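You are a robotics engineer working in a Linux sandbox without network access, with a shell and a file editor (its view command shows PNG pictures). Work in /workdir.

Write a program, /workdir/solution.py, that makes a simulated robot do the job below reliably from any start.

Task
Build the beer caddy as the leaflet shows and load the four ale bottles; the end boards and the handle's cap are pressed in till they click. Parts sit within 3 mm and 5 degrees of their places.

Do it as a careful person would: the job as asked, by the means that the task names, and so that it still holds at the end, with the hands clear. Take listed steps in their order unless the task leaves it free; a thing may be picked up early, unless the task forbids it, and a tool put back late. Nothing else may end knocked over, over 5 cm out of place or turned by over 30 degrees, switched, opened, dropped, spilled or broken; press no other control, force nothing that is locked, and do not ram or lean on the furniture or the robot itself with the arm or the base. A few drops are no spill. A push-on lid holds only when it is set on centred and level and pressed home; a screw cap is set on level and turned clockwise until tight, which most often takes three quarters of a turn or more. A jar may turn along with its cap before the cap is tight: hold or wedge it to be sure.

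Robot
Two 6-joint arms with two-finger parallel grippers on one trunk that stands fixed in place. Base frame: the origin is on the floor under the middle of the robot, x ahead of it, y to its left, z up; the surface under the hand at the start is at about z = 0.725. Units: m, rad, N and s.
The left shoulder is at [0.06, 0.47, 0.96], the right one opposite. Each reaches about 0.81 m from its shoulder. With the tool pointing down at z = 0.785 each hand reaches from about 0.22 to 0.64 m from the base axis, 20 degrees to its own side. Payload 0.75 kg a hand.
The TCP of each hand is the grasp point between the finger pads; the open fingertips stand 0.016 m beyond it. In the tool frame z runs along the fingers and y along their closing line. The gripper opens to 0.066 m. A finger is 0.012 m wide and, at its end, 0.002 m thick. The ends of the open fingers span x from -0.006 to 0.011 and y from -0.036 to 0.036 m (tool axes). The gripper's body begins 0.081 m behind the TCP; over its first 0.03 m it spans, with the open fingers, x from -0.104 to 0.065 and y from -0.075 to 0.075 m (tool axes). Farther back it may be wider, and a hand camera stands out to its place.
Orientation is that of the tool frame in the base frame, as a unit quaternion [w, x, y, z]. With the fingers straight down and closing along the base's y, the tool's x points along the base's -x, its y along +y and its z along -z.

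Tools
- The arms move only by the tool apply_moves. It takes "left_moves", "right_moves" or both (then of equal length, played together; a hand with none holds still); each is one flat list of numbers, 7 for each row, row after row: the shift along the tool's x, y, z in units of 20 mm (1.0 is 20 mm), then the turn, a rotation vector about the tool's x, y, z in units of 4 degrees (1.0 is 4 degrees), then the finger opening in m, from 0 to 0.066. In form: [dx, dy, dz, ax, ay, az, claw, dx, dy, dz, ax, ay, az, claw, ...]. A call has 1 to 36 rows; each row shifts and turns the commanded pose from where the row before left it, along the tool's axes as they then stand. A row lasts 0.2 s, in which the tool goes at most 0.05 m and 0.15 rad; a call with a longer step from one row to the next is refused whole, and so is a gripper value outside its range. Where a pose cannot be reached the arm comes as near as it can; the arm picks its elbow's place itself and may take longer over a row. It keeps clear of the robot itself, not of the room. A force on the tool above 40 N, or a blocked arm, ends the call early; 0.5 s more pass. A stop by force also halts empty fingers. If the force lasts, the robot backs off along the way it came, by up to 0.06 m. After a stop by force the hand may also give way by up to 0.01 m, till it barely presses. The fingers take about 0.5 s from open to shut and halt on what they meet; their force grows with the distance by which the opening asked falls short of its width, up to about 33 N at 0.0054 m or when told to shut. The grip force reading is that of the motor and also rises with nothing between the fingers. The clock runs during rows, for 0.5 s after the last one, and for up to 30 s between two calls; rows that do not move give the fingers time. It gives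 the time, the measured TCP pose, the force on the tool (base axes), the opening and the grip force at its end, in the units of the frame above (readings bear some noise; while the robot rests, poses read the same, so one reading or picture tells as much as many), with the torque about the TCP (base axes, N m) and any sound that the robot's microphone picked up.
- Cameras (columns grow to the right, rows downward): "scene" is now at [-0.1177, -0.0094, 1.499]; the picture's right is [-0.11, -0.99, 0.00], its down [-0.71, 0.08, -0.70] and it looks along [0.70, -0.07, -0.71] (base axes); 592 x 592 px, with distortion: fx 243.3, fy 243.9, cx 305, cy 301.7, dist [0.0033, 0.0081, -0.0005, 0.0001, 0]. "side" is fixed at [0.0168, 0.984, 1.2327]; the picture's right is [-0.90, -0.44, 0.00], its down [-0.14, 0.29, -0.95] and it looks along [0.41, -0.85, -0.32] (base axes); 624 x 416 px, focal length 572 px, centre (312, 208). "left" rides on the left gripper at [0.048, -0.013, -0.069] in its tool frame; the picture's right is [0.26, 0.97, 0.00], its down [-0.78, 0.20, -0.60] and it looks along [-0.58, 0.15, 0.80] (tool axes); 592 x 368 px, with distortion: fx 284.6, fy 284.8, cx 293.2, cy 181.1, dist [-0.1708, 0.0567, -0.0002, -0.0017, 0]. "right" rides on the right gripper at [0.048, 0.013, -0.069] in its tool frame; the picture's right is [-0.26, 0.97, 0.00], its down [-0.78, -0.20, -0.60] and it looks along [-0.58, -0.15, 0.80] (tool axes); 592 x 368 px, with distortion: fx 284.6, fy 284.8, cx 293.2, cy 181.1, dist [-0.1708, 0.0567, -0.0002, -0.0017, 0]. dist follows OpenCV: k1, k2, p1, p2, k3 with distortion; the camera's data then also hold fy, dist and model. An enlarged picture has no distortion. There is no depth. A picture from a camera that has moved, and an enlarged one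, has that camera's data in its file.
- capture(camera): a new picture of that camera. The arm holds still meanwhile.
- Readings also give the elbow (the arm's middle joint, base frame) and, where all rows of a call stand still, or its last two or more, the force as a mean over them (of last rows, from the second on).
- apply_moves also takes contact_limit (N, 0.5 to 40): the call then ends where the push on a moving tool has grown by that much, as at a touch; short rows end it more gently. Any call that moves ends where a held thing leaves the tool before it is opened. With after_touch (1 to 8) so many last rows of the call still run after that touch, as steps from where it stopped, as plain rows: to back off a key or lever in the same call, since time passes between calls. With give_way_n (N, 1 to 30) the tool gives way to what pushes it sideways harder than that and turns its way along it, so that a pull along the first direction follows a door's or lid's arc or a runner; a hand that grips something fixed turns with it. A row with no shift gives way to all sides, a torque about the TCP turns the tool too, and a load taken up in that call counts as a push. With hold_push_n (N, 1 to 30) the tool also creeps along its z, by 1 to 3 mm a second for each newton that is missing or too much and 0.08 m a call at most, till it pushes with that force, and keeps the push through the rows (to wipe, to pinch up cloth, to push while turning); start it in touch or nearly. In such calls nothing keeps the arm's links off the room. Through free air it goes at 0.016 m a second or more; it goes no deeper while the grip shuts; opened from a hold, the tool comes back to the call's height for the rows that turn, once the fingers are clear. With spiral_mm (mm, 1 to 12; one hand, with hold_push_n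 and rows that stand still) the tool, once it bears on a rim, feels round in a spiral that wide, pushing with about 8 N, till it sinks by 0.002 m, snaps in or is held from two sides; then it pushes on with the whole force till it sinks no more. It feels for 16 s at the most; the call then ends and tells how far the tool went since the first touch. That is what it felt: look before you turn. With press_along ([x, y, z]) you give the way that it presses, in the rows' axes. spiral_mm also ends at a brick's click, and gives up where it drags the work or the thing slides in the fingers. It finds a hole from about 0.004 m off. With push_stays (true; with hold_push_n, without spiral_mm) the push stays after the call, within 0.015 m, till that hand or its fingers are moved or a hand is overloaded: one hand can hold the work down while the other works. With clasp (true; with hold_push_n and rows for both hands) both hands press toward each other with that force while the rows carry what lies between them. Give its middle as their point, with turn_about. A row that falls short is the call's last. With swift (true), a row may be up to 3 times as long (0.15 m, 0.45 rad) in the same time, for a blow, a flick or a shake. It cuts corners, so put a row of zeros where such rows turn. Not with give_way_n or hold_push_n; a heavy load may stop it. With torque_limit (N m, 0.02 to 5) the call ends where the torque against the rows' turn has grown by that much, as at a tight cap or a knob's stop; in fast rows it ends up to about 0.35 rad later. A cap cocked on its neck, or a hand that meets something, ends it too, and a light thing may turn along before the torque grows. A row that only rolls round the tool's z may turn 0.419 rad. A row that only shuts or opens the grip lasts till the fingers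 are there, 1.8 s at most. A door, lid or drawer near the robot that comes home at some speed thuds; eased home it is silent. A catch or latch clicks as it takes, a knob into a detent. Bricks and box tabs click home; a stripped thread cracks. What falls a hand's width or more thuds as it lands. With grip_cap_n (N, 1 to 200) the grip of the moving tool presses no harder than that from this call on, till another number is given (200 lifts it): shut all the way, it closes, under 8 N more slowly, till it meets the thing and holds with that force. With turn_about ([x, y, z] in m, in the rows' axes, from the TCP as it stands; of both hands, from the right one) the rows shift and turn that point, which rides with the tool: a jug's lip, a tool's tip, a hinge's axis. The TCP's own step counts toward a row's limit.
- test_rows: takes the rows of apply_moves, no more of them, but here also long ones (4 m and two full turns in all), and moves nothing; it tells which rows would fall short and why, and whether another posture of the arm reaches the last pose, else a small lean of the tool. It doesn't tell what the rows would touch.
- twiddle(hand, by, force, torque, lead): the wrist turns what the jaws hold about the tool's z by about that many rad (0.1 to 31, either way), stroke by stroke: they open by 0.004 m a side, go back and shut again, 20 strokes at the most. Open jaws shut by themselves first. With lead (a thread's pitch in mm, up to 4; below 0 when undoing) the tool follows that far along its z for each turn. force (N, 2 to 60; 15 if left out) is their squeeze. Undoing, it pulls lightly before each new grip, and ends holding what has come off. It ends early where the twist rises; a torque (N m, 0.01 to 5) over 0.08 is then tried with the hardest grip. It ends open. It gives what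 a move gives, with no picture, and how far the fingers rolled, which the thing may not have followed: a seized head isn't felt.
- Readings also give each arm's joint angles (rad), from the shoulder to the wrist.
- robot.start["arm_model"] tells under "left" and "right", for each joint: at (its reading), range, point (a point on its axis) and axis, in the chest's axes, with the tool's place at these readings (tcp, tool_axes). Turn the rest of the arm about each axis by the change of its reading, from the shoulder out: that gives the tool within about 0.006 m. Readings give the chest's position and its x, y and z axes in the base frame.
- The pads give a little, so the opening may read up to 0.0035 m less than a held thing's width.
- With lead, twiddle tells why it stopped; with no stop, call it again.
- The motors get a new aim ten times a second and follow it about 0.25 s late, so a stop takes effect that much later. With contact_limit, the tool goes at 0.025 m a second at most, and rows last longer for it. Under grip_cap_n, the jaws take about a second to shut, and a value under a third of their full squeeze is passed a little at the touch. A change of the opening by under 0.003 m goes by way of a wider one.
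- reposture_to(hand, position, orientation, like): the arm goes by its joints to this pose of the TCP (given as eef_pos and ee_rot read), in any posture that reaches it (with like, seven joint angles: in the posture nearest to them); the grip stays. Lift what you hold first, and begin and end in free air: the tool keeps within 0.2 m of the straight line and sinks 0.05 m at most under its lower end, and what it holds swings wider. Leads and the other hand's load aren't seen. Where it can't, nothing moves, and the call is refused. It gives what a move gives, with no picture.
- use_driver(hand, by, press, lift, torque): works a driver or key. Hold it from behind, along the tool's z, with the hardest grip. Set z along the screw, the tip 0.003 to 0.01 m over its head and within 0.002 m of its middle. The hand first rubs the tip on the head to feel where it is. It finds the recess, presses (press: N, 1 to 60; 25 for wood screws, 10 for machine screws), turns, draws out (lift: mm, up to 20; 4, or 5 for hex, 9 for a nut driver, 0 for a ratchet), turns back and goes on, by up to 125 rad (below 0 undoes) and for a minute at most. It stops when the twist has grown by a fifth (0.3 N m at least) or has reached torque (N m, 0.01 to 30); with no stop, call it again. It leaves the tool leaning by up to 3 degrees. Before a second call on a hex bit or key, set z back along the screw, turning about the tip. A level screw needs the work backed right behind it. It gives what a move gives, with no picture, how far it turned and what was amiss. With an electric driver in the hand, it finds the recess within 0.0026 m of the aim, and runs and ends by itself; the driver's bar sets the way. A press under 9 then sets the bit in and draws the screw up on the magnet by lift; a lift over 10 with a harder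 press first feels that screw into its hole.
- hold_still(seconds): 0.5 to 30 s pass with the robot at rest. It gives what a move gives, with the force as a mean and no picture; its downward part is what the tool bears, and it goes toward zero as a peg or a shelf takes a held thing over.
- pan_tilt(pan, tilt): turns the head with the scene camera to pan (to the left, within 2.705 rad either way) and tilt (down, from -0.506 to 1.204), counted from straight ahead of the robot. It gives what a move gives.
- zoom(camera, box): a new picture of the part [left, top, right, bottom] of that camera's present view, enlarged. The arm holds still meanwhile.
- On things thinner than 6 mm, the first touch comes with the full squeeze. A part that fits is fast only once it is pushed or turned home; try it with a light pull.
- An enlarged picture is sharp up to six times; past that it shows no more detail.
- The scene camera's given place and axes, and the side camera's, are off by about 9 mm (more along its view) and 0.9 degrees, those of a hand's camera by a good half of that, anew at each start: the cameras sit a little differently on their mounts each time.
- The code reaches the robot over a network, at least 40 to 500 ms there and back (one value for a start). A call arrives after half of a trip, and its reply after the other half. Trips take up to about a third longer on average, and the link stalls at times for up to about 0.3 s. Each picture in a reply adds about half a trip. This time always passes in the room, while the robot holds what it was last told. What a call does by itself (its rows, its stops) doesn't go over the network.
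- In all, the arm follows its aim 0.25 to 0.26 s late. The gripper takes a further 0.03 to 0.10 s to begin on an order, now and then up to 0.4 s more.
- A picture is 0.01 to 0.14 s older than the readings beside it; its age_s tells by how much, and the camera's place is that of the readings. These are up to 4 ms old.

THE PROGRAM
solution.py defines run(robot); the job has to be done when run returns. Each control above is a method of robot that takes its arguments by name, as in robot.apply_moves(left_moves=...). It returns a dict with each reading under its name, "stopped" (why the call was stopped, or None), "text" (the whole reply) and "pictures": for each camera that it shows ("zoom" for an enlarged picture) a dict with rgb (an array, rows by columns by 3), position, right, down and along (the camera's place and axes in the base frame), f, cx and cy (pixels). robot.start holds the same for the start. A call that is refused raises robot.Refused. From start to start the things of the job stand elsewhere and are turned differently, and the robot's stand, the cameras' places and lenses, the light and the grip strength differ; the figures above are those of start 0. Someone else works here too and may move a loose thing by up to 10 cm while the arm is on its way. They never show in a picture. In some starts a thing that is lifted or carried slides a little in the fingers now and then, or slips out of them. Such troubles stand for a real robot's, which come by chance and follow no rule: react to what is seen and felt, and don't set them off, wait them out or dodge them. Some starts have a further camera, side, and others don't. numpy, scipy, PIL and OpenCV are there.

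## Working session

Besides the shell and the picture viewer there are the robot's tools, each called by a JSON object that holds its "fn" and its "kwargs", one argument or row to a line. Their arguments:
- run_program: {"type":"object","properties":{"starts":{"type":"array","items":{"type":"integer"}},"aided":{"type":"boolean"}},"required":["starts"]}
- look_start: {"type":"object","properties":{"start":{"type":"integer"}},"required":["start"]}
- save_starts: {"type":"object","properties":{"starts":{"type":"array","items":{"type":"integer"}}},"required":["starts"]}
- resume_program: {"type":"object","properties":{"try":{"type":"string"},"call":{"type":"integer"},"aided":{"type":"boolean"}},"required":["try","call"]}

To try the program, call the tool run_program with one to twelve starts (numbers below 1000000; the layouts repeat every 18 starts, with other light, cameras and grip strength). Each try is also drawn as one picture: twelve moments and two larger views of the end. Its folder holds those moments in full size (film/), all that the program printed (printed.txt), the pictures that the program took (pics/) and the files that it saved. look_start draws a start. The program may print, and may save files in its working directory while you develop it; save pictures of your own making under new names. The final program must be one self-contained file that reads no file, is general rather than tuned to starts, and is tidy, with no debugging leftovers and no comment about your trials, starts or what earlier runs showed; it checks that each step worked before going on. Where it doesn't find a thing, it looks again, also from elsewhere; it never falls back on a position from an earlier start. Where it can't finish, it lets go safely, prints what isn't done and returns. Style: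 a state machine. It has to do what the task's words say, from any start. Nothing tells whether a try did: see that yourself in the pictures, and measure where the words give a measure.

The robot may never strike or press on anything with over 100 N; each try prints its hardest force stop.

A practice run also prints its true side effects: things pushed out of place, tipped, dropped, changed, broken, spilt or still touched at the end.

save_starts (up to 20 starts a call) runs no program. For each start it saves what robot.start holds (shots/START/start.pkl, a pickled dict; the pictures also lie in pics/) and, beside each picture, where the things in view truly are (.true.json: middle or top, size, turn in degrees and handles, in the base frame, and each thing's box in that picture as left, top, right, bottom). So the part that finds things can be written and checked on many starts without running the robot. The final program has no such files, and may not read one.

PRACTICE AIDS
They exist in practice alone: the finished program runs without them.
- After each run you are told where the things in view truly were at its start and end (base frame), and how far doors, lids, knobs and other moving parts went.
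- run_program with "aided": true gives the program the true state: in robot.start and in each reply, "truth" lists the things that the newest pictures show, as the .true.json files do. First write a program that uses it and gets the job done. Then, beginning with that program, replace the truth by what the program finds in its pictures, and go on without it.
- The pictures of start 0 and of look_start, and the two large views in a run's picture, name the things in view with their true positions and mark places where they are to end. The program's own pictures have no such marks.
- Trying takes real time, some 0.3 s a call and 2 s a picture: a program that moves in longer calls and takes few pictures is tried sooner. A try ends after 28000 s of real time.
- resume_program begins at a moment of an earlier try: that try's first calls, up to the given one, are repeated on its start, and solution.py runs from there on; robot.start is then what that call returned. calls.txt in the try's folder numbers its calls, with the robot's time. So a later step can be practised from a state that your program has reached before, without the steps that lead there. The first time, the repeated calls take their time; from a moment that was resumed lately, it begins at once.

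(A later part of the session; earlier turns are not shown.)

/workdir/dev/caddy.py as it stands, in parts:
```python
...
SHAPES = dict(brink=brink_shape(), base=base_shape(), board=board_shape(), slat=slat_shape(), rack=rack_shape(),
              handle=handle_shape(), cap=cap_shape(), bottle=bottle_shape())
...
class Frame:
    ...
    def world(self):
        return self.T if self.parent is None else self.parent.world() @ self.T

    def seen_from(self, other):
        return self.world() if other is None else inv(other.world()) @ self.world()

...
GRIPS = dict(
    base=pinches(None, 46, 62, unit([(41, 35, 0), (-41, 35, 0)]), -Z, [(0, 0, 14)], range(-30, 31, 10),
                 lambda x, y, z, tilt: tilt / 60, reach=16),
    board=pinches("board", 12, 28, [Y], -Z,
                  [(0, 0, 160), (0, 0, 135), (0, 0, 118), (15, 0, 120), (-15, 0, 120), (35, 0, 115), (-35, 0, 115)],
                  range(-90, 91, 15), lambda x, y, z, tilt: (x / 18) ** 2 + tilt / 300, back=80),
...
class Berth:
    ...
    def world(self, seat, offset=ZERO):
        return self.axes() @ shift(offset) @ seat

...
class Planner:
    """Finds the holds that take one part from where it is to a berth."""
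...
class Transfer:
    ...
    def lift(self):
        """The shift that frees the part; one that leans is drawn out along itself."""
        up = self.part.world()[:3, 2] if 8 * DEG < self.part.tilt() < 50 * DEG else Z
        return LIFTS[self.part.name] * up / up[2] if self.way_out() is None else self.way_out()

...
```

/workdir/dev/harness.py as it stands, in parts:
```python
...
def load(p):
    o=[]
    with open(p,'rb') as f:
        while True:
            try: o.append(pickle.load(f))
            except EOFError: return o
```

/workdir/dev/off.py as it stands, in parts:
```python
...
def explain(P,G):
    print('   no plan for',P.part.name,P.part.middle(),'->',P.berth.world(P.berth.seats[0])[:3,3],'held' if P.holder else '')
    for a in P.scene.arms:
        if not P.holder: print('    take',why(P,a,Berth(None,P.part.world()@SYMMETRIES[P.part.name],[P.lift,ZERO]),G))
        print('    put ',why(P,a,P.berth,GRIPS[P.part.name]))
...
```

```bash
cd /workdir && cat src/i_plan.py; cat dev/off.py | head -60
```

```text
# ---------------------------------------------------------------- grips and plans

LIFTS = dict(base=0.028, board=0.06, slat=0.045, handle=0.04, cap=0.03, bottle=0.03)


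def for_at_most(seconds, items):
    """The items, for as long as the time to think about them lasts."""
    deadline = time.process_time() + seconds
    return itertools.takewhile(lambda _: time.process_time() < deadline, items)


@dataclasses.dataclass
class Grips:
    """Tool poses on a part, what each costs, the part's width there, and how far to open and stand back."""
    poses: np.ndarray
    costs: np.ndarray
    width: float
    opening: float
    back: float
    makeshift: bool = False

    def only(self, chosen):
        return dataclasses.replace(self, poses=self.poses[chosen], costs=self.costs[chosen])

    def spun(self, spins):
        poses = (spins[:, None] @ self.poses).reshape(-1, 4, 4)
        return dataclasses.replace(self, poses=poses, costs=np.tile(self.costs, len(spins)))

    def swept(self, grip):
        """Balls round the open hand on its way to a grip."""
        hand = hand_balls(self.opening)
        return np.vstack([moved(hand, grip @ shift(-back * Z)) for back in (0, self.back / 2, self.back)])


def pinches(name, width, opening, closings, down, spots, tilts, cost, reach=0, back=40, makeshift=False):
    """Grips at each spot, with the tool tilted about the closing line, either way round."""
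    poses, costs = [], []
    for closing, spot, tilt, flip in itertools.product(closings, spots, tilts, (1, -1)):
        along = rot(tilt * DEG * closing) @ down
        axes = np.array([np.cross(flip * closing, along), flip * closing, along])
        poses.append(pose(axes.T, np.array(spot) * MM) @ shift((-2.7 * MM, 0, -reach * MM)))
        costs.append(cost(*spot, abs(tilt)))
    grips = Grips(np.array(poses), np.array(costs), width * MM, opening * MM, back * MM, makeshift)
    if name is None:
        return grips
    return grips.only(Obstacles(SHAPES[name].hulls).gaps(np.array([*map(grips.swept, poses)])).min(1) > 1.5 * MM)


GRIPS = dict(
    base=pinches(None, 46, 62, unit([(41, 35, 0), (-41, 35, 0)]), -Z, [(0, 0, 14)], range(-30, 31, 10),
                 lambda x, y, z, tilt: tilt / 60, reach=16),
    board=pinches("board", 12, 28, [Y], -Z,
                  [(0, 0, 160), (0, 0, 135), (0, 0, 118), (15, 0, 120), (-15, 0, 120), (35, 0, 115), (-35, 0, 115)],
                  range(-90, 91, 15), lambda x, y, z, tilt: (x / 18) ** 2 + tilt / 300, back=80),
    slat=pinches("slat", 8, 26, [X], -Z, [(0, y, 31) for y in range(-60, 61, 15)], range(-70, 71, 10),
                 lambda x, y, z, tilt: abs(y) / 60 + tilt / 300, reach=3),
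    handle=pinches("handle", 30, 48, [X], Z, [(0, 0, -6)], range(20, 101, 10),
                   lambda x, y, z, tilt: abs(tilt - 60) / 200, reach=4),
    cap=pinches("cap", 30, 48, [X], -Z, [(0, 0, 11)], range(0, 51, 10),
                lambda x, y, z, tilt: tilt / 200, reach=9),
    bottle=pinches("bottle", 26, 46, [X], -Z, [(0, 0, z) for z in (163, 184, 192, 199)], range(20, 81, 10),
                   lambda x, y, z, tilt: abs(tilt - 55) / 100 + ((z - 184) / 14) ** 2, reach=5, back=50))
GRIPS_WHEN_FLAT = dict(
    board=pinches("board", 46.6, 60, [X], Y, [(0, 0, 186)], range(-30, 31, 15),
                  lambda x, y, z, tilt: tilt / 30, reach=11, makeshift=True),
    slat=pinches("slat", 40, 49, [Z], X, [(0, y, 20) for y in range(-60, 61, 15)], range(-45, 46, 15),
                 lambda x, y, z, tilt: abs(y) / 60 + tilt / 100, reach=13, makeshift=True),
    bottle=pinches("bottle", 28, 48, [X], -Z, [(0, 0, 199)], range(60, 121, 15),
                   lambda x, y, z, tilt: abs(tilt - 90) / 100, reach=3))
POKES = pinches(None, 0, 5, [X], Z, [(0, 0, -13.2)], range(0, 41, 10), lambda x, y, z, tilt: tilt / 40, reach=16.5)


@dataclasses.dataclass
class Berth:
    """Where a part is to go or lies: equally good poses on a host, and the hand's way in, as shifts from them."""
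    host: Part
    seats: np.ndarray
    entry: list

    def axes(self):
        return self.host.world() if self.host else np.eye(4)

    def world(self, seat, offset=ZERO):
        return self.axes() @ shift(offset) @ seat

    def gate(self, seat):
        return self.world(seat, self.entry[0])


@dataclasses.dataclass
class Hold:
    """An arm's grip on a part that stands at a pose."""
    arm: Arm
    kind: Grips
    grip: np.ndarray
    at: np.ndarray

    def posture(self, offset=ZERO):
        return self.arm.posture(shift(offset) @ self.at @ self.grip)


@dataclasses.dataclass
class Plan:
    """One hold, or two with a handover between them, and the seat that the last one gets to."""
    cost: float
    holds: list
    seat: np.ndarray


class Planner:
    """Finds the holds that take one part from where it is to a berth."""

    HANDOVER_COST = 1.5

    def __init__(self, scene, part, berth, lift=ZERO, ignore=(), agreed=()):
        self.scene, self.part, self.berth = scene, part, berth
        self.lift, self.agreed, self.holder = lift, agreed, scene.holder(part)
        self.obstacles, self.surroundings = (scene.obstacles(ignore=[*scene.family(part), *ignore], leeway=leeway)
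                                             for leeway in (0, 0.006 if self.holder else 0.014))

    def strain(self, arm, berth, grips):
        """How awkward each grip is at each seat and on the way in; infinite where it can't be done."""
        hand = hand_balls(grips.opening)
        tools = [berth.world(berth.seats, offset)[:, None] @ grips.poses for offset in berth.entry]
        weights = [[WEIGHTS[self.part.name]]] * len(tools) + [[0], [0]]
        tools += [tools[-1] @ shift(-back * Z) for back in (grips.back / 2, grips.back)]
        postures = arm.posture(np.reshape(tools, (len(tools), -1, 4, 4)))
        slack = arm.linkage.slack(postures, np.array(weights)).min(0)
        least_slack, least_gap = (0, -5 * MM) if arm is self.holder else (0.03, -3 * MM * grips.makeshift)
        gaps = np.where((slack > least_slack) & (np.ptp(postures, axis=0).max(1) < 1.5), 1.0, -1.0)
        obstacles = self.surroundings if berth.host else self.obstacles
        for some in postures:
            alive = gaps > least_gap
            gaps[alive] = np.minimum(gaps[alive], arm.clearance(some[alive], obstacles, hand))
        costs = (8 * np.maximum(0.55 - slack, 0) ** 2 + 15 * np.maximum(0.2 - slack, 0)
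                 + 0.15 * np.abs(postures[0, :, 3]) + 2 * np.maximum(1 - gaps / 0.02, 0) ** 2)
        return np.where(gaps > least_gap, costs, np.inf).reshape(len(berth.seats), -1)

    def easiest(self, arms, grips):
        """The easiest hold on the part at the berth."""
        costs = np.array([self.strain(arm, self.berth, grips) for arm in arms]) + grips.costs
        if np.isinf(costs.min()):
            raise Setback(f"no hand can get at the {self.part.name}")
        arm, seat, grip = np.unravel_index(costs.argmin(), costs.shape)
        return Hold(arms[arm], grips, grips.poses[grip], self.berth.seats[seat])

    def takings(self, arm, grips):
        """The poses of the part, the grips that the arm can take on it and the cost of each pair."""
        if self.holder:
            poses, grips = self.part.world()[None], dataclasses.replace(grips.only([0]), poses=inv(self.part.T)[None])
            costs = np.full((1, 1), 0 if arm is self.holder else np.inf)
        else:
            poses = self.part.world() @ SYMMETRIES[self.part.name]
            costs = 0.7 * self.strain(arm, Berth(None, poses, [self.lift, ZERO]), grips) + grips.costs
        usable = np.isfinite(costs).any(0)
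        return poses, grips.only(usable), costs[:, usable]

    def passable(self, hold, goal, offset=ZERO):
        hand = np.vstack([hand_balls(hold.kind.width), moved(self.part.shape.balls, inv(hold.grip))])
        ends = hold.posture(offset), hold.arm.posture(goal @ hold.grip)
        return Route(hold.arm, ends, self.obstacles, hand, self.part).find()

    def transit(self, arm, starts, goals, grips):
        """What it costs to carry the part from each start to each goal with each grip."""
        change = arm.posture(starts[:, None] @ grips.poses)[:, None] - arm.posture(goals[:, None] @ grips.poses)
        rolls = np.abs([change[..., 3], change[..., 3] + change[..., 5]])
        return 0.1 * np.linalg.norm(change, axis=3) + 5 * np.maximum(rolls.max(0) - 3, 0)

    def direct(self, arm, poses, grips, taking):
        """The plans in which the arm does it all; with a makeshift grip they are the last resort."""
        seats = self.berth.seats
        costs = (taking[:, None] + self.transit(arm, poses, self.berth.gate(seats), grips)
                 + 1.5 * self.strain(arm, self.berth, grips) + 10 * grips.makeshift)
        for grip, cost in zip(grips.poses, np.moveaxis(costs, 2, 0)):
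            start, seat = np.unravel_index(cost.argmin(), cost.shape)
            yield Plan(cost.min(), [Hold(arm, grips, grip, poses[start])], seats[seat])

    def meetings(self):
        """Poses of the part in free air between the arms, with the one agreed on in an earlier plan."""
        random, shape = self.scene.belief.random, self.part.shape
        upright, roll = self.berth.world(self.berth.seats[0])[:3, :3], 1.3 * Y * (self.part.name == "slat")
        axes = [rot(random.uniform(0, 2 * np.pi) * Z) @ upright @ rot(random.uniform(-1, 1) * roll) for _ in range(300)]
        places = random.uniform((0.22, -0.06, 0.9), (0.38, 0.06, 1.06), (300, 3))
        poses = poses_of(axes, places) @ shift(-shape.middle())
        room = self.obstacles.gaps(np.array([moved(shape.balls, T) for T in poses])).min(1)
        roomiest = poses[np.argsort(-np.minimum(room, 0.04), kind="stable")[:100]]
        return Berth(None, np.array([*self.agreed, *roomiest]), [ZERO])

    def relayed(self, giver, poses, grips, taking):
        """The best plans in which the giver hands the part to the other arm."""
        taker, meeting, seats, plans = self.scene.other(giver), self.meetings(), self.berth.seats, []
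        seconds = GRIPS[self.part.name].spun(SYMMETRIES[self.part.name][::6])
        putting = 1.5 * self.strain(taker, self.berth, seconds) + 2 * seconds.costs
        usable = np.isfinite(putting).any(0)
        if not usable.any():
            return plans
        seconds = seconds.only(usable)
        giving = (taking[:, None] + self.transit(giver, poses, meeting.seats, grips)
                  + 0.5 * self.strain(giver, meeting, grips))
        getting = (putting[:, None, usable] + self.transit(taker, self.berth.gate(seats), meeting.seats, seconds)
                   + 0.5 * self.strain(taker, meeting, seconds))
        passing = giving.min(0)[:, :, None] + getting.min(0)[:, None]
        costs = passing.min(0) + self.HANDOVER_COST
        for depth, least in ((0, 0.025), (-0.04, 0.06), (-0.1, 0.09)):
            costs[cdist(grips.poses @ [0, 0, depth, 1], seconds.poses @ [0, 0, depth, 1]) < least] = np.inf
        for first, second in zip(*np.unravel_index(np.argsort(costs, None)[:400], costs.shape)):
            if np.isinf(costs[first, second]) or len(plans) == 20:
                break
            gap = ball_gap(grips.swept(grips.poses[first]), seconds.swept(seconds.poses[second]))
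            if gap > 0.006:
                place = passing[:, first, second].argmin()
                holds = [Hold(giver, grips, grips.poses[first], poses[giving[:, place, first].argmin()]),
                         Hold(taker, seconds, seconds.poses[second], meeting.seats[place])]
                plans.append(Plan(costs[first, second] + 100 * max(0.016 - gap, 0), holds,
                                  seats[getting[:, place, second].argmin()]))
        return plans

    def workable(self, plans):
        """The cheapest of the plans that has a free way."""
        for plan in for_at_most(12, sorted(plans, key=lambda plan: plan.cost)[:4]):
            goals = [hold.at for hold in plan.holds[1:]] + [self.berth.gate(plan.seat)]
            offsets = ZERO if self.holder else self.lift, ZERO
            if np.isfinite(plan.cost) and all(map(self.passable, plan.holds, goals, offsets)):
                return plan
        return None

    def best(self, grips):
        takings = [(arm, *self.takings(arm, grips)) for arm in self.scene.arms]
        takings = [taking for taking in takings if taking[-1].size]
        directs = [plan for taking in takings for plan in self.direct(*taking)]
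        easy = self.workable([plan for plan in directs if plan.cost < 2 * self.HANDOVER_COST])
        if easy:
            return easy
        relays = [plan for taking in takings for plan in self.relayed(*taking)]
        groups = sorted((directs, relays), key=lambda plans: min((plan.cost for plan in plans), default=0))
        return self.workable(groups[0]) or self.workable(groups[1])


"""dry run of the planning on a perfect fake robot"""
from harness import *
import lay
def populate(S,things,o,spread=spread_of(1,.1)):
    S.parts=[]; S.lost=[]
    for k,T in truth_objs(things):
        if k=='handle': T=T@shift(-.004*Z)
        p=S.add(k,None,T,spread)
        if k=='rack':
            if T[0,0]<0: p.T=T@turn(np.pi*Z)
    S.room=shift((.31+o[0],S.named('rack')[0].T[1,3],BENCH_Z))
class Fake:
    Refused=KeyError
    def __init__(s,n): s.start=pickle.load(open(f'/workdir/shots/{n}/start.pkl','rb')); s.t=0
def play(S,rows):
    S.robot.t+=max(map(len,rows.values()))*.2+1
    for a in rows:
        a.read(a.root@a.linkage.tool(a.aim)); a.width=a.claw or a.grips.width; a.fingers.shape=finger_shape(round(a.width,3))
def why(P,arm,berth,grips):
    hand=hand_balls(grips.opening); grips=grips.poses
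    tools=[berth.world(berth.seats,o)[:,None]@grips for o in berth.entry]; tools+=[tools[-1]@shift(-b*Z) for b in (.02,.04)]
    q=arm.posture(np.reshape(tools,(len(tools),-1,4,4))); sl=arm.linkage.slack(q); ok=(sl.min(0)>.03)&(np.ptp(q,axis=0).max(1)<1.5)
    s='%s n=%d slack ok per step %s all %d best %.2f'%(arm.side,len(ok),(sl>.03).sum(1),ok.sum(),sl.min(0).max())
    if ok.any():
        g=np.array([arm.clearance(x[ok],P.obstacles,hand) for x in q]); s+=' gaps max %s joint %.1f n %d'%((g.max(1)*1e3).round(1),g.min(0).max()*1e3,(g.min(0)>0).sum())
    return s
def explain(P,G):
    print('   no plan for',P.part.name,P.part.middle(),'->',P.berth.world(P.berth.seats[0])[:3,3],'held' if P.holder else '')
    for a in P.scene.arms:
        if not P.holder: print('    take',why(P,a,Berth(None,P.part.world()@SYMMETRIES[P.part.name],[P.lift,ZERO]),G))
        print('    put ',why(P,a,P.berth,GRIPS[P.part.name]))
_find=Route.find
def find(R):
    t=time.process_time(); r=_find(R); t=time.process_time()-t
    if r is None or t>1.5 or len(r)>130: print('    route',r and len(r),'%.1fs'%t,R.arm.side,*R.ends,*[R.arm.pose_at(q)[:3,3] for q in R.ends],R.tight.min(1)*1e3+3)
    return r
Route.find=find
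if __name__=='__main__':
  Job.doubtful_joints=lambda J:[]; Search.run=lambda *a:0; Transfer.has_clicked=lambda T:T.CLICKS and J.state is State.CHECK
  Scene.play=play; Scene.look=lambda S,c,*p,**k:np.ones(len(p),bool); Scene.snap=lambda *a:None; Belief.fit=lambda *a:1
  def fit(T):
      if T.host: T.post_lookout()
      if T.part.name=='cap' and T.host: T.prop=Prop(T.scene)
      for e in T.berth.entry[1:]: T.arm.glide(T.arm.bringing(T.berth.world(T.seat,e)))
  for c in [Transfer]+Transfer.__subclasses__(): c.fit=fit
  _best=Planner.best
  def best(P,*a):
      p=_best(P,*a); P.scene.last=p
      if not p and os.environ.get('V'): explain(P,*a)
      return p
  Planner.best=best
  for s in map(int,sys.argv[1:]):
    J=Job(Fake(s)); S=J.scene; populate(S,lay.things(s),lay.stand(s)); J.base,=S.named('base'); J.state=State.CALIBRATE; J.rack,=S.named('rack'); J.brink.T=S.room.copy(); print('== layout',s,lay.stand(s)); t0=time.process_time(); t1=t0
    for a in S.arms: a.retire()
    while J.state is not State.DONE and J.setbacks<2:
        st=J.state; J.step(); T=J.transfer
        if st is State.CHOOSE and J.state is State.LOCATE and T.host and T.part.name in os.environ.get('FLAT',''):
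            p=T.part; m=p.middle(); sg=np.random.choice((1,-1))
            if p.name=='slat': p.T=shift(-.003*Z)@turn(sg*np.pi/2*Y,m)@p.T
            if p.name=='board': p.T=shift(.05*Z)@turn(-np.pi/2*Y,p.T[:3,3])@p.T
```

View /workdir/runs/047_start122/film.png

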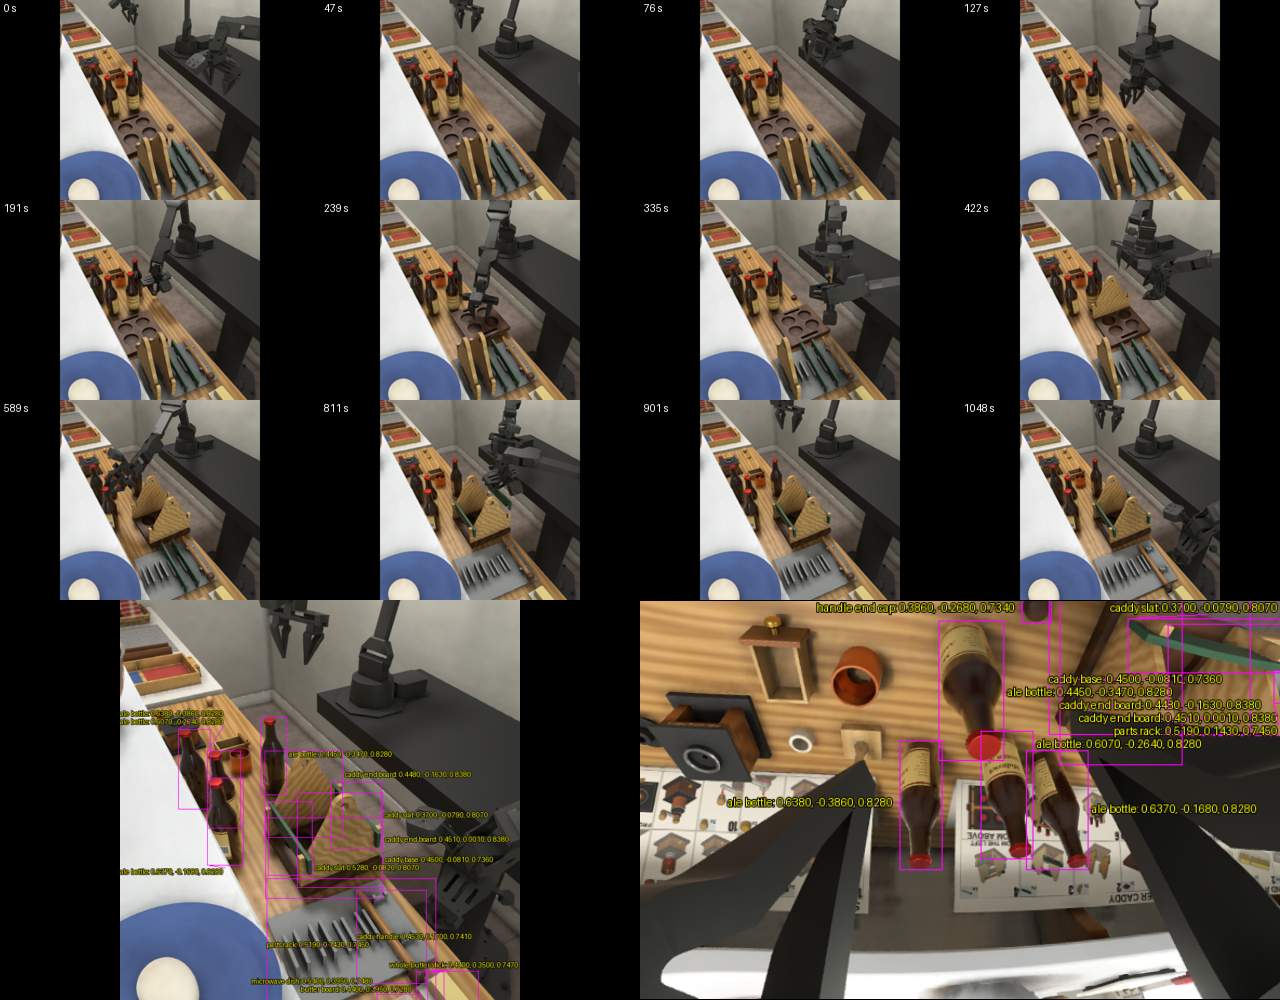

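```bash
cd /workdir && cat > dev/a_.py <<'EOF'
from off import *
import glob
class R: Refused=KeyError
J=pickle.load(open('/workdir/runs/047_start122/state_446.pkl','rb'))
for p in J.scene.parts: p.shape=SHAPES[p.name]
T=J.transfer
print(T.part.world().round(3), T.part.seen_from(J.rack).round(4))
P=Planner(J.scene,T.part,T.berth,T.lift())
explain(P,GRIPS['handle'])
EOF
cd dev && python3 a_.py; sed -n 1,80p harness.py | head -90; cat drop.py | head -50
```

```text
[[ 1.    0.02 -0.04  0.45]
 [-0.04 -0.   -1.    0.26]
 [-0.02  1.   -0.    0.74]
 [ 0.    0.    0.    1.  ]] [[ 1.    0.02  0.04 -0.07]
 [ 0.04 -0.   -1.    0.11]
 [-0.02  1.   -0.    0.02]
 [ 0.    0.    0.    1.  ]]
   no plan for handle [0.45 0.17 0.74] -> [0.45 0.01 0.92] 
    take left n=432 slack ok per step [199 167 165 164] all 157 best 0.54 gaps max [ -0.6 -12.4  -5.4   0.8] joint -12.4 n 0
    put  left n=432 slack ok per step [258 272 225 222 217] all 189 best 0.63 gaps max [50.  50.   6.9 22.8 41.6] joint 6.9 n 151
    take right n=432 slack ok per step [0 0 0 0] all 0 best -0.18
    put  right n=432 slack ok per step [ 0  4 32 33 33] all 0 best -0.18
import os; os.environ['OMP_NUM_THREADS']=os.environ['OPENBLAS_NUM_THREADS']='1'
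import sys,pickle,time,re; sys.path.insert(0,'/workdir/dev')
import caddy
from caddy import *
cv2.setNumThreads(1)
try:
    import threadpoolctl; threadpoolctl.threadpool_limits(1)
except Exception: pass
np.set_printoptions(suppress=True,linewidth=200,precision=2)
KNOWN=('stopped','text','time_s','pictures','truth','chest position','chest axes','head pan, tilt','taken','stops so far','hardest press of base, trunk or arm so far')
class Rec:
    """logs every call"""
    cur=None
    def __init__(s,robot,n0=0): s.r=robot; s.start=robot.start; s.Refused=robot.Refused; s.n=n0; s.t=0; s.truth=robot.start.get('truth'); s.f=open('log.pkl','wb'); Rec.cur=s; s.out=sys.stdout; sys.stdout=open('log.txt','w',1)
    def __getattr__(s,n):
        if n.startswith('__'): raise AttributeError(n)
        def f(**k):
            r=getattr(s.r,n)(**k); s.n+=1; s.t=r.get('time_s',s.t)
            if r.get('truth'): s.truth=r['truth']
            pickle.dump((s.n,n,k,{a:b for a,b in r.items() if a!='pictures'}),s.f); s.f.flush()
            ex={a:b for a,b in r.items() if a not in KNOWN and 'of its own' not in a and not re.match('(left|right)(_(eef|ee_|ft_|wrist_t|gripper_w|grasp_f|joint a|elbow|mean f)| joints allow)',a)}
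            if ex or r.get('stopped'): print('   !! call',s.n,'t',s.t,r.get('stopped'),ex)
            return r
        return f
    def __reduce__(s): return (_cur,())
def _cur(): return Rec.cur
_run=Fit.run; VERBOSE=[True]
def run_fit(self):
    before=self.poses(); d0=[p.doubt(self.picture.camera) for p in self.parts]
    share=_run(self); pic=self.picture; n=Rec.cur.n if Rec.cur else getattr(pic,'tag',0)
    if not hasattr(pic,'im'): pic.im=cv2.resize(pic.rgb[...,::-1],None,fx=2,fy=2,interpolation=cv2.INTER_CUBIC)
    if share is not None:
        for p,m in zip(self.outline.pixels,self.met): cv2.circle(pic.im,tuple(np.clip(np.rint(((p+.5)*2-.5)*16),-1e5,1e5).astype(int)),14,(0,255,0) if m>.5 else (0,0,255),-1,cv2.LINE_AA,4)
    os.makedirs('ov',exist_ok=True); cv2.imwrite('ov/%03d.jpg'%n,pic.im)
    if VERBOSE[0]: print('   fit',n,'+'.join(p.name for p in self.parts),'n',len(self.outline),'share',share and round(share,2),'z',round(norm(self.moved),1),'moved',twist_of(inv(before[0])@self.poses()[0])*1e3,'doubt',d0[0]*1e3)
    return share
Fit.run=run_fit
def save(obj,name=None):
    pickle.dump(obj,open('state_%s.pkl'%(name or Rec.cur.n),'wb')); print('saved state at call',Rec.cur.n,'t',Rec.cur.t,'cpu',round(time.process_time()))
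def truth_objs(things):
    import vis0; return vis0.truth_objs(things)
def load(p):
    o=[]
    with open(p,'rb') as f:
        while True:
            try: o.append(pickle.load(f))
            except EOFError: return o
"""practice: drops parts on the way and takes pictures of where they land"""
from live import *
def drop(J,T,rng,late):
    arm=T.arm; goal=T.holds[1].at if len(T.holds)>1 else T.berth.gate(T.seat)
    P=Route(arm,(arm.aim,arm.posture(arm.bringing(goal))),J.scene.obstacles(arm),arm.hand(),arm.held).find()
    k=int(rng.integers(8,len(P)-2) if late else rng.integers(1,7)); P=P[:k+3]; rows=arm.rows(P); arm.aim=P[-1]
    rows[k:]=[(r[0],arm.width+.01) for r in rows[k:]]
    J.scene.play({arm:rows}); print('   DROP',T.part.name,'row',k,'from',(T.origin[:3,3]*1e3).round(),'at',((arm.pose_at(P[k])@T.part.T)[:3,3]*1e3).round()); arm.grip(0)
def collect(robot):
    J=Job(Rec(robot)); S=J.scene; R=Rec.cur; rng=np.random.default_rng()
    while J.state is not State.CHOOSE: J.step()
    J.base.relabel(J.station)
    for name in ['cap','bottle','slat','handle','board']:
        try:
            for part in J.loose(name)[::-1 if name=='slat' else 1]:
                T=J.transfer=Transfer(S,None,part,None,shift((.38,.08 if part.parent else -.12,.99))@pose(part.world()[:3,:3]))
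                if T.plan(): break
            else: continue
            J.find(part); T.plan(); T.grasp(); T.plan(); arm=T.arm; drop(J,T,rng,name!='bottle' and rng.uniform()<.25); T.stand_clear(); S.lost.append(part)
            c=min([t for t in R.truth if name in t['name'].split()[-1:]],key=lambda t:norm((t['centre']-part.middle())[:2])); print('   LANDED',name,c['centre'],c['yaw'],c['tilt'],c['foot_top_z']); save(J)
            part.T=shift(c['centre'])@RESTS[name][0]; tried=[]
            for _ in range(3):
                arm.travel(S.vantage(arm,[part],np.array(c['centre']),distances=(.28,.45),heights=(50,88),unlike=tried)); tried.append(arm.q); S.snap(arm.camera,np.array([c['centre']]),.2); print('   PIC',R.n)
            S.lost.remove(part); part.T=shift((2,2,0))
        except Exception as e: print('   failed',name,repr(e))
```

```bash
cd /workdir && sed -n 95,305p src/b_shapes.py
```

```text
            parts.append((np.c_[r[:, None] * radial, z], np.c_[-up[:, None] * radial, out],
                          feature + side, np.abs(cosine) < 0.95))
        return [np.concatenate(column) for column in zip(*parts)]


def mirrored(half):
    return half + [(-a, b) for a, b in reversed(half)]


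def base_shape():
    shape = Shape()
    shape.outline(mirrored([(95.1, -100.2), (95.1, 100.2)]), X, Y, 10.7, 11.3 * Z)
    for side in (1, -1):
        slot = [(a, 82 * side + b, 22) for a, b in mirrored([(40.3, -6.3), (40.3, 6.3)])]
        for i in range(4):
            shape.line(slot[i - 1], slot[i], Z)
        for row in (41, -41):
            shape.ring((row, 35 * side, 22), 31, Z)
        shape.beads((-86, 91 * side, 11), (86, 91 * side, 11), 11)
        shape.beads((86 * side, -91, 11), (86 * side, 91, 11), 11)
    shape.box((-95, 95), (-100, 100), (0, 22))
    return shape


def board_shape():
    shape = Shape()
    crown = [(28.8, 170.4)] + [(23.3 * np.cos(a), 185.5 + 23.3 * np.sin(a)) for a in np.arange(15, 90, 10) * DEG]
    flank = [(39.6, 0), (39.6, 13.7), (94.4, 13.7), (94.4, 92.7)]
    notch = [(83.9, 92.7), (83.9, 72.3), (73.4, 72.3), (73.4, 92.7)]
    shape.outline(mirrored(flank + notch + crown), X, Z, 6)
    for side in (1, -1):
        shape.ring((0, 6 * side, 186), 8.65, side * Y)
        shape.box((83.4 * side, 95 * side), (-6, 6), (60, 92))
        shape.beads((0, 0, 6), (36 * side, 0, 6), 6)
        shape.beads((45 * side, 0, 19), (91 * side, 0, 19), 6)
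        shape.beads((90 * side, 0, 28), (90 * side, 0, 88), 6)
        shape.beads((70 * side, 0, 90), (7 * side, 0, 202), 6)
    shape.beads((0, 0, 20), (0, 0, 190), 6)
    shape.box((-40, 40), (-6, 6), (0, 20))
    shape.box((-95, 95), (-6, 6), (13.5, 72))
    shape.slab(mirrored([(74.2, 60), (74.2, 92), (29, 170)]), X, Z, 6)
    shape.slab(mirrored([(29, 160)] + crown[::2]), X, Z, 6)
    return shape


def slat_shape():
    shape = Shape(bevel=1.3)
    shape.outline(mirrored([(75.4, 0), (75.4, 20), (88.6, 20), (88.6, 0), (99.7, 0), (99.7, 40)]), Y, Z, 4.1)
    shape.box((-4, 4), (-100, 100), (20, 40))
    for ys in ((-100, -88.6), (-75.4, 75.4), (88.6, 100)):
        shape.box((-4, 4), ys, (0, 30))
    for z in (4, 36):
        shape.beads((0, -97, z), (0, 97, z), 4)
    return shape


def rack_shape():
    shape = Shape()
    shape.outline(mirrored([(125.1, -98.5), (125.1, 98.5)]), X, Y, 3.05, 3.75 * Z)
    shape.box((-125, 125), (-100, 100), (0, 8))
    for x, half, top in ((-40, 11, 23), (5, 11, 23), (52, 13, 40), (102, 13, 40)):
        shape.box((x - half, x + half), (-36, 36), (0, top))
    for y in (-50, 50):
        shape.box((-110, -80), (y - 6, y + 6), (0, 27))
    return shape


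def handle_shape():
    shape = Shape(pitch=2.0)
    shape.limb(1, 8, 177, 8)
    shape.limb(182, 5.1, 190, 5.1)
    shape.limb(-9, 14.85, -1, 14.85)
    shape.ring(ZERO, 14.85, Z, True)
    shape.ring(-9.9 * Z, 14.85, -Z, True)
    shape.ring(-12.95 * Z, 11.9, -Z, True)
    shape.ring(193.8 * Z, 5.1, Z, True, 2)
    shape.drum((-13, 12), (-10, 15), (0, 15))
    shape.drum((-5, 8), (178, 8))
    shape.drum((170, 5), (192, 5))
    shape.beads(-7 * Z, -7 * Z, 16)
    shape.beads(5 * Z, 186 * Z, 8)
    return shape


def cap_shape():
    shape = Shape(pitch=1.5)
    shape.limb(1, 14.8, 13, 14.8)
    shape.ring(1 * Z, 14.8, -Z, True, 0.5)
    shape.ring(20 * Z, 14.8, Z, True, 7)
    shape.drum((0, 14.7), (13, 14.7), (17.5, 10))
    for side in (1, -1):
        shape.beads((-5, 5 * side, 9), (5, 5 * side, 9), 9)
    return shape


def bottle_shape():
    shape = Shape(pitch=2.5)
    shape.limb(22, 30.2, 108, 30.2)
    shape.limb(122, 27.9, 148, 16.7)
    shape.limb(160, 13.7, 190, 12)
    shape.ring(206.7 * Z, 13.4, Z, True, 1.0)
    shape.ring(100.8 * Z, 30.2, ZERO, True)
    shape.drum((0, 30), (114, 30), (153, 14))
    shape.drum((150, 13), (198, 11.5))
    shape.drum((198, 14.5), (205.5, 12.5))
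    shape.beads(30 * Z, 110 * Z, 30)
    shape.beads(130 * Z, 155 * Z, 22, 14)
    shape.beads(170 * Z, 196 * Z, 14)
    for side in (1, -1):
        shape.beads((-20, 10 * side, 8), (20, 10 * side, 8), 8)
        shape.beads((-9, 21 * side, 8), (9, 21 * side, 8), 8)
    return shape


@functools.lru_cache(None)
def finger_shape(opening):
    """Both fingers, in the tool's frame."""
    shape = Shape(pitch=1.0)
    for side in (1, -1):
        def at(x, y, z):
            return np.array([x + 2.7, side * (opening / 2 / MM + y), z])
        shape.line(at(5, 2.8, 16.5), at(11.4, 10.5, -8.5), X)
        shape.line(at(-5, 0.4, 16.5), at(-11.4, 2, -8.5), X)
        shape.line(at(-5, 0.4, 16.5), at(5, 0.4, 16.5), X)
        shape.solid([at(x * s, y, z) for s in (1, -1) for x, y, z in (
            (6.5, -1.2, 18), (6.5, 4, 18), (19, 19, -20), (28, 3, -42), (28, 27, -42),
            (22, 5, -70), (22, 28, -70))])
        for s in (1, -1):
            shape.beads(at(4 * s, 2, 13), at(8 * s, 6, -8), 3.5, 6)
            shape.beads(at(10 * s, 9, -17), at(16 * s, 15, -42), 8, 12)
        shape.beads(at(-10, 16, -60), at(10, 16, -60), 13)
    return shape


def gripper_shape():
    shape = Shape()
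    shape.box((-22, 22), (-78, 78), (-98, -69))
    shape.box((-118, -30), (-23, 23), (-135, -93))
    shape.box((-38, 34), (-34, 34), (-230, -88))
    for side in (1, -1):
        shape.beads((9 * side, -66, -83), (9 * side, 66, -83), 15)
        shape.beads((24 * side, -20, -90), (24 * side, 20, -90), 14)
        shape.beads((-102, 9 * side, -110), (-60, 9 * side, -124), 19)
        shape.beads((53, 13 * side, -78), (53, 13 * side, -78), 14)
    shape.beads((-10, 0, -118), (-5, 0, -130), 34, 38)
    shape.beads((0, 0, -145), (0, 0, -195), 43)
    return shape


def hand_balls(opening):
    return np.vstack([GRIPPER.balls, finger_shape(round(opening, 3)).balls])


def block_shape(xs, ys, zs):
    shape = Shape()
    shape.box(xs, ys, zs)
    return shape


def room_shape():
    """The bench and what stands round the kit, from the bench's front edge before the rack."""
    shape = Shape()
    shape.box((0, 700), (-1200, 800), (-100, 0))
    shape.slab([(322, 0), (700, 0), (700, 215), (490, 215), (322, 8)], X, Z, 1200)
    shape.solid(SHELF.corners / MM)
    shape.box((350, 700), (-1200, 800), (330, 460))
    shape.box((45, 330), (130, 800), (0, 47))
    shape.box((0, 330), (-1200, -580), (0, 60))
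    shape.box((215, 330), (-1200, -595), (0, 132))
    return shape


def brink_shape():
    """A stretch of the bench's front edge; its balls fill the air before it, where nothing can stand."""
    shape = block_shape((0, 20), (-200, 200), (-20, 0))
    shape.line((0, -200, 0), (0, 200, 0), Z)
    for x in (-30, -150):
        shape.beads((x, -700, 10), (x, 700, 10), 20)
    return shape


SHAPES = dict(brink=brink_shape(), base=base_shape(), board=board_shape(), slat=slat_shape(), rack=rack_shape(),
              handle=handle_shape(), cap=cap_shape(), bottle=bottle_shape())
WEIGHTS = dict(base=4.5, board=1.8, slat=0.4, handle=0.4, cap=0.1, bottle=5.0)
SYMMETRIES = dict(brink=turns(1), base=turns(2), board=turns(2), slat=turns(2), rack=turns(1),
                  handle=turns(24), cap=turns(24), bottle=turns(24))
GRIPPER = gripper_shape()
SHELF = block_shape((338, 700), (-1200, 800), (280, 330))
ROOM = room_shape()
ANYWHERE = block_shape((0, 700), (-1200, 800), (0, 220))
TRUNK = block_shape((-300, 175), (-700, 700), (0, 835))
FOREARM = block_shape((-32, 32), (-36, 36), (-330, 20))


def hidden(hulls, eye, points):
    """Which points lie behind one of the hulls, as seen from eye."""
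    planes = np.vstack(hulls)
    starts = np.cumsum([0] + [len(hull) for hull in hulls[:-1]])
    slope = planes[:, :3] @ (points - eye).T
    slope[np.abs(slope) < 1e-12] = 1e-12
    cut = -(planes[:, :3] @ eye + planes[:, 3] + 0.6 * MM)[:, None] / slope
    enter = np.maximum.reduceat(np.where(slope < 0, cut, 0), starts)
    leave = np.minimum.reduceat(np.where(slope > 0, cut, 1), starts)
    return ((enter < leave) & (enter < 1) & (leave > 0)).any(0)


def placed(hulls, T):
    back = inv(T)
    return [hull @ back for hull in hulls]
```

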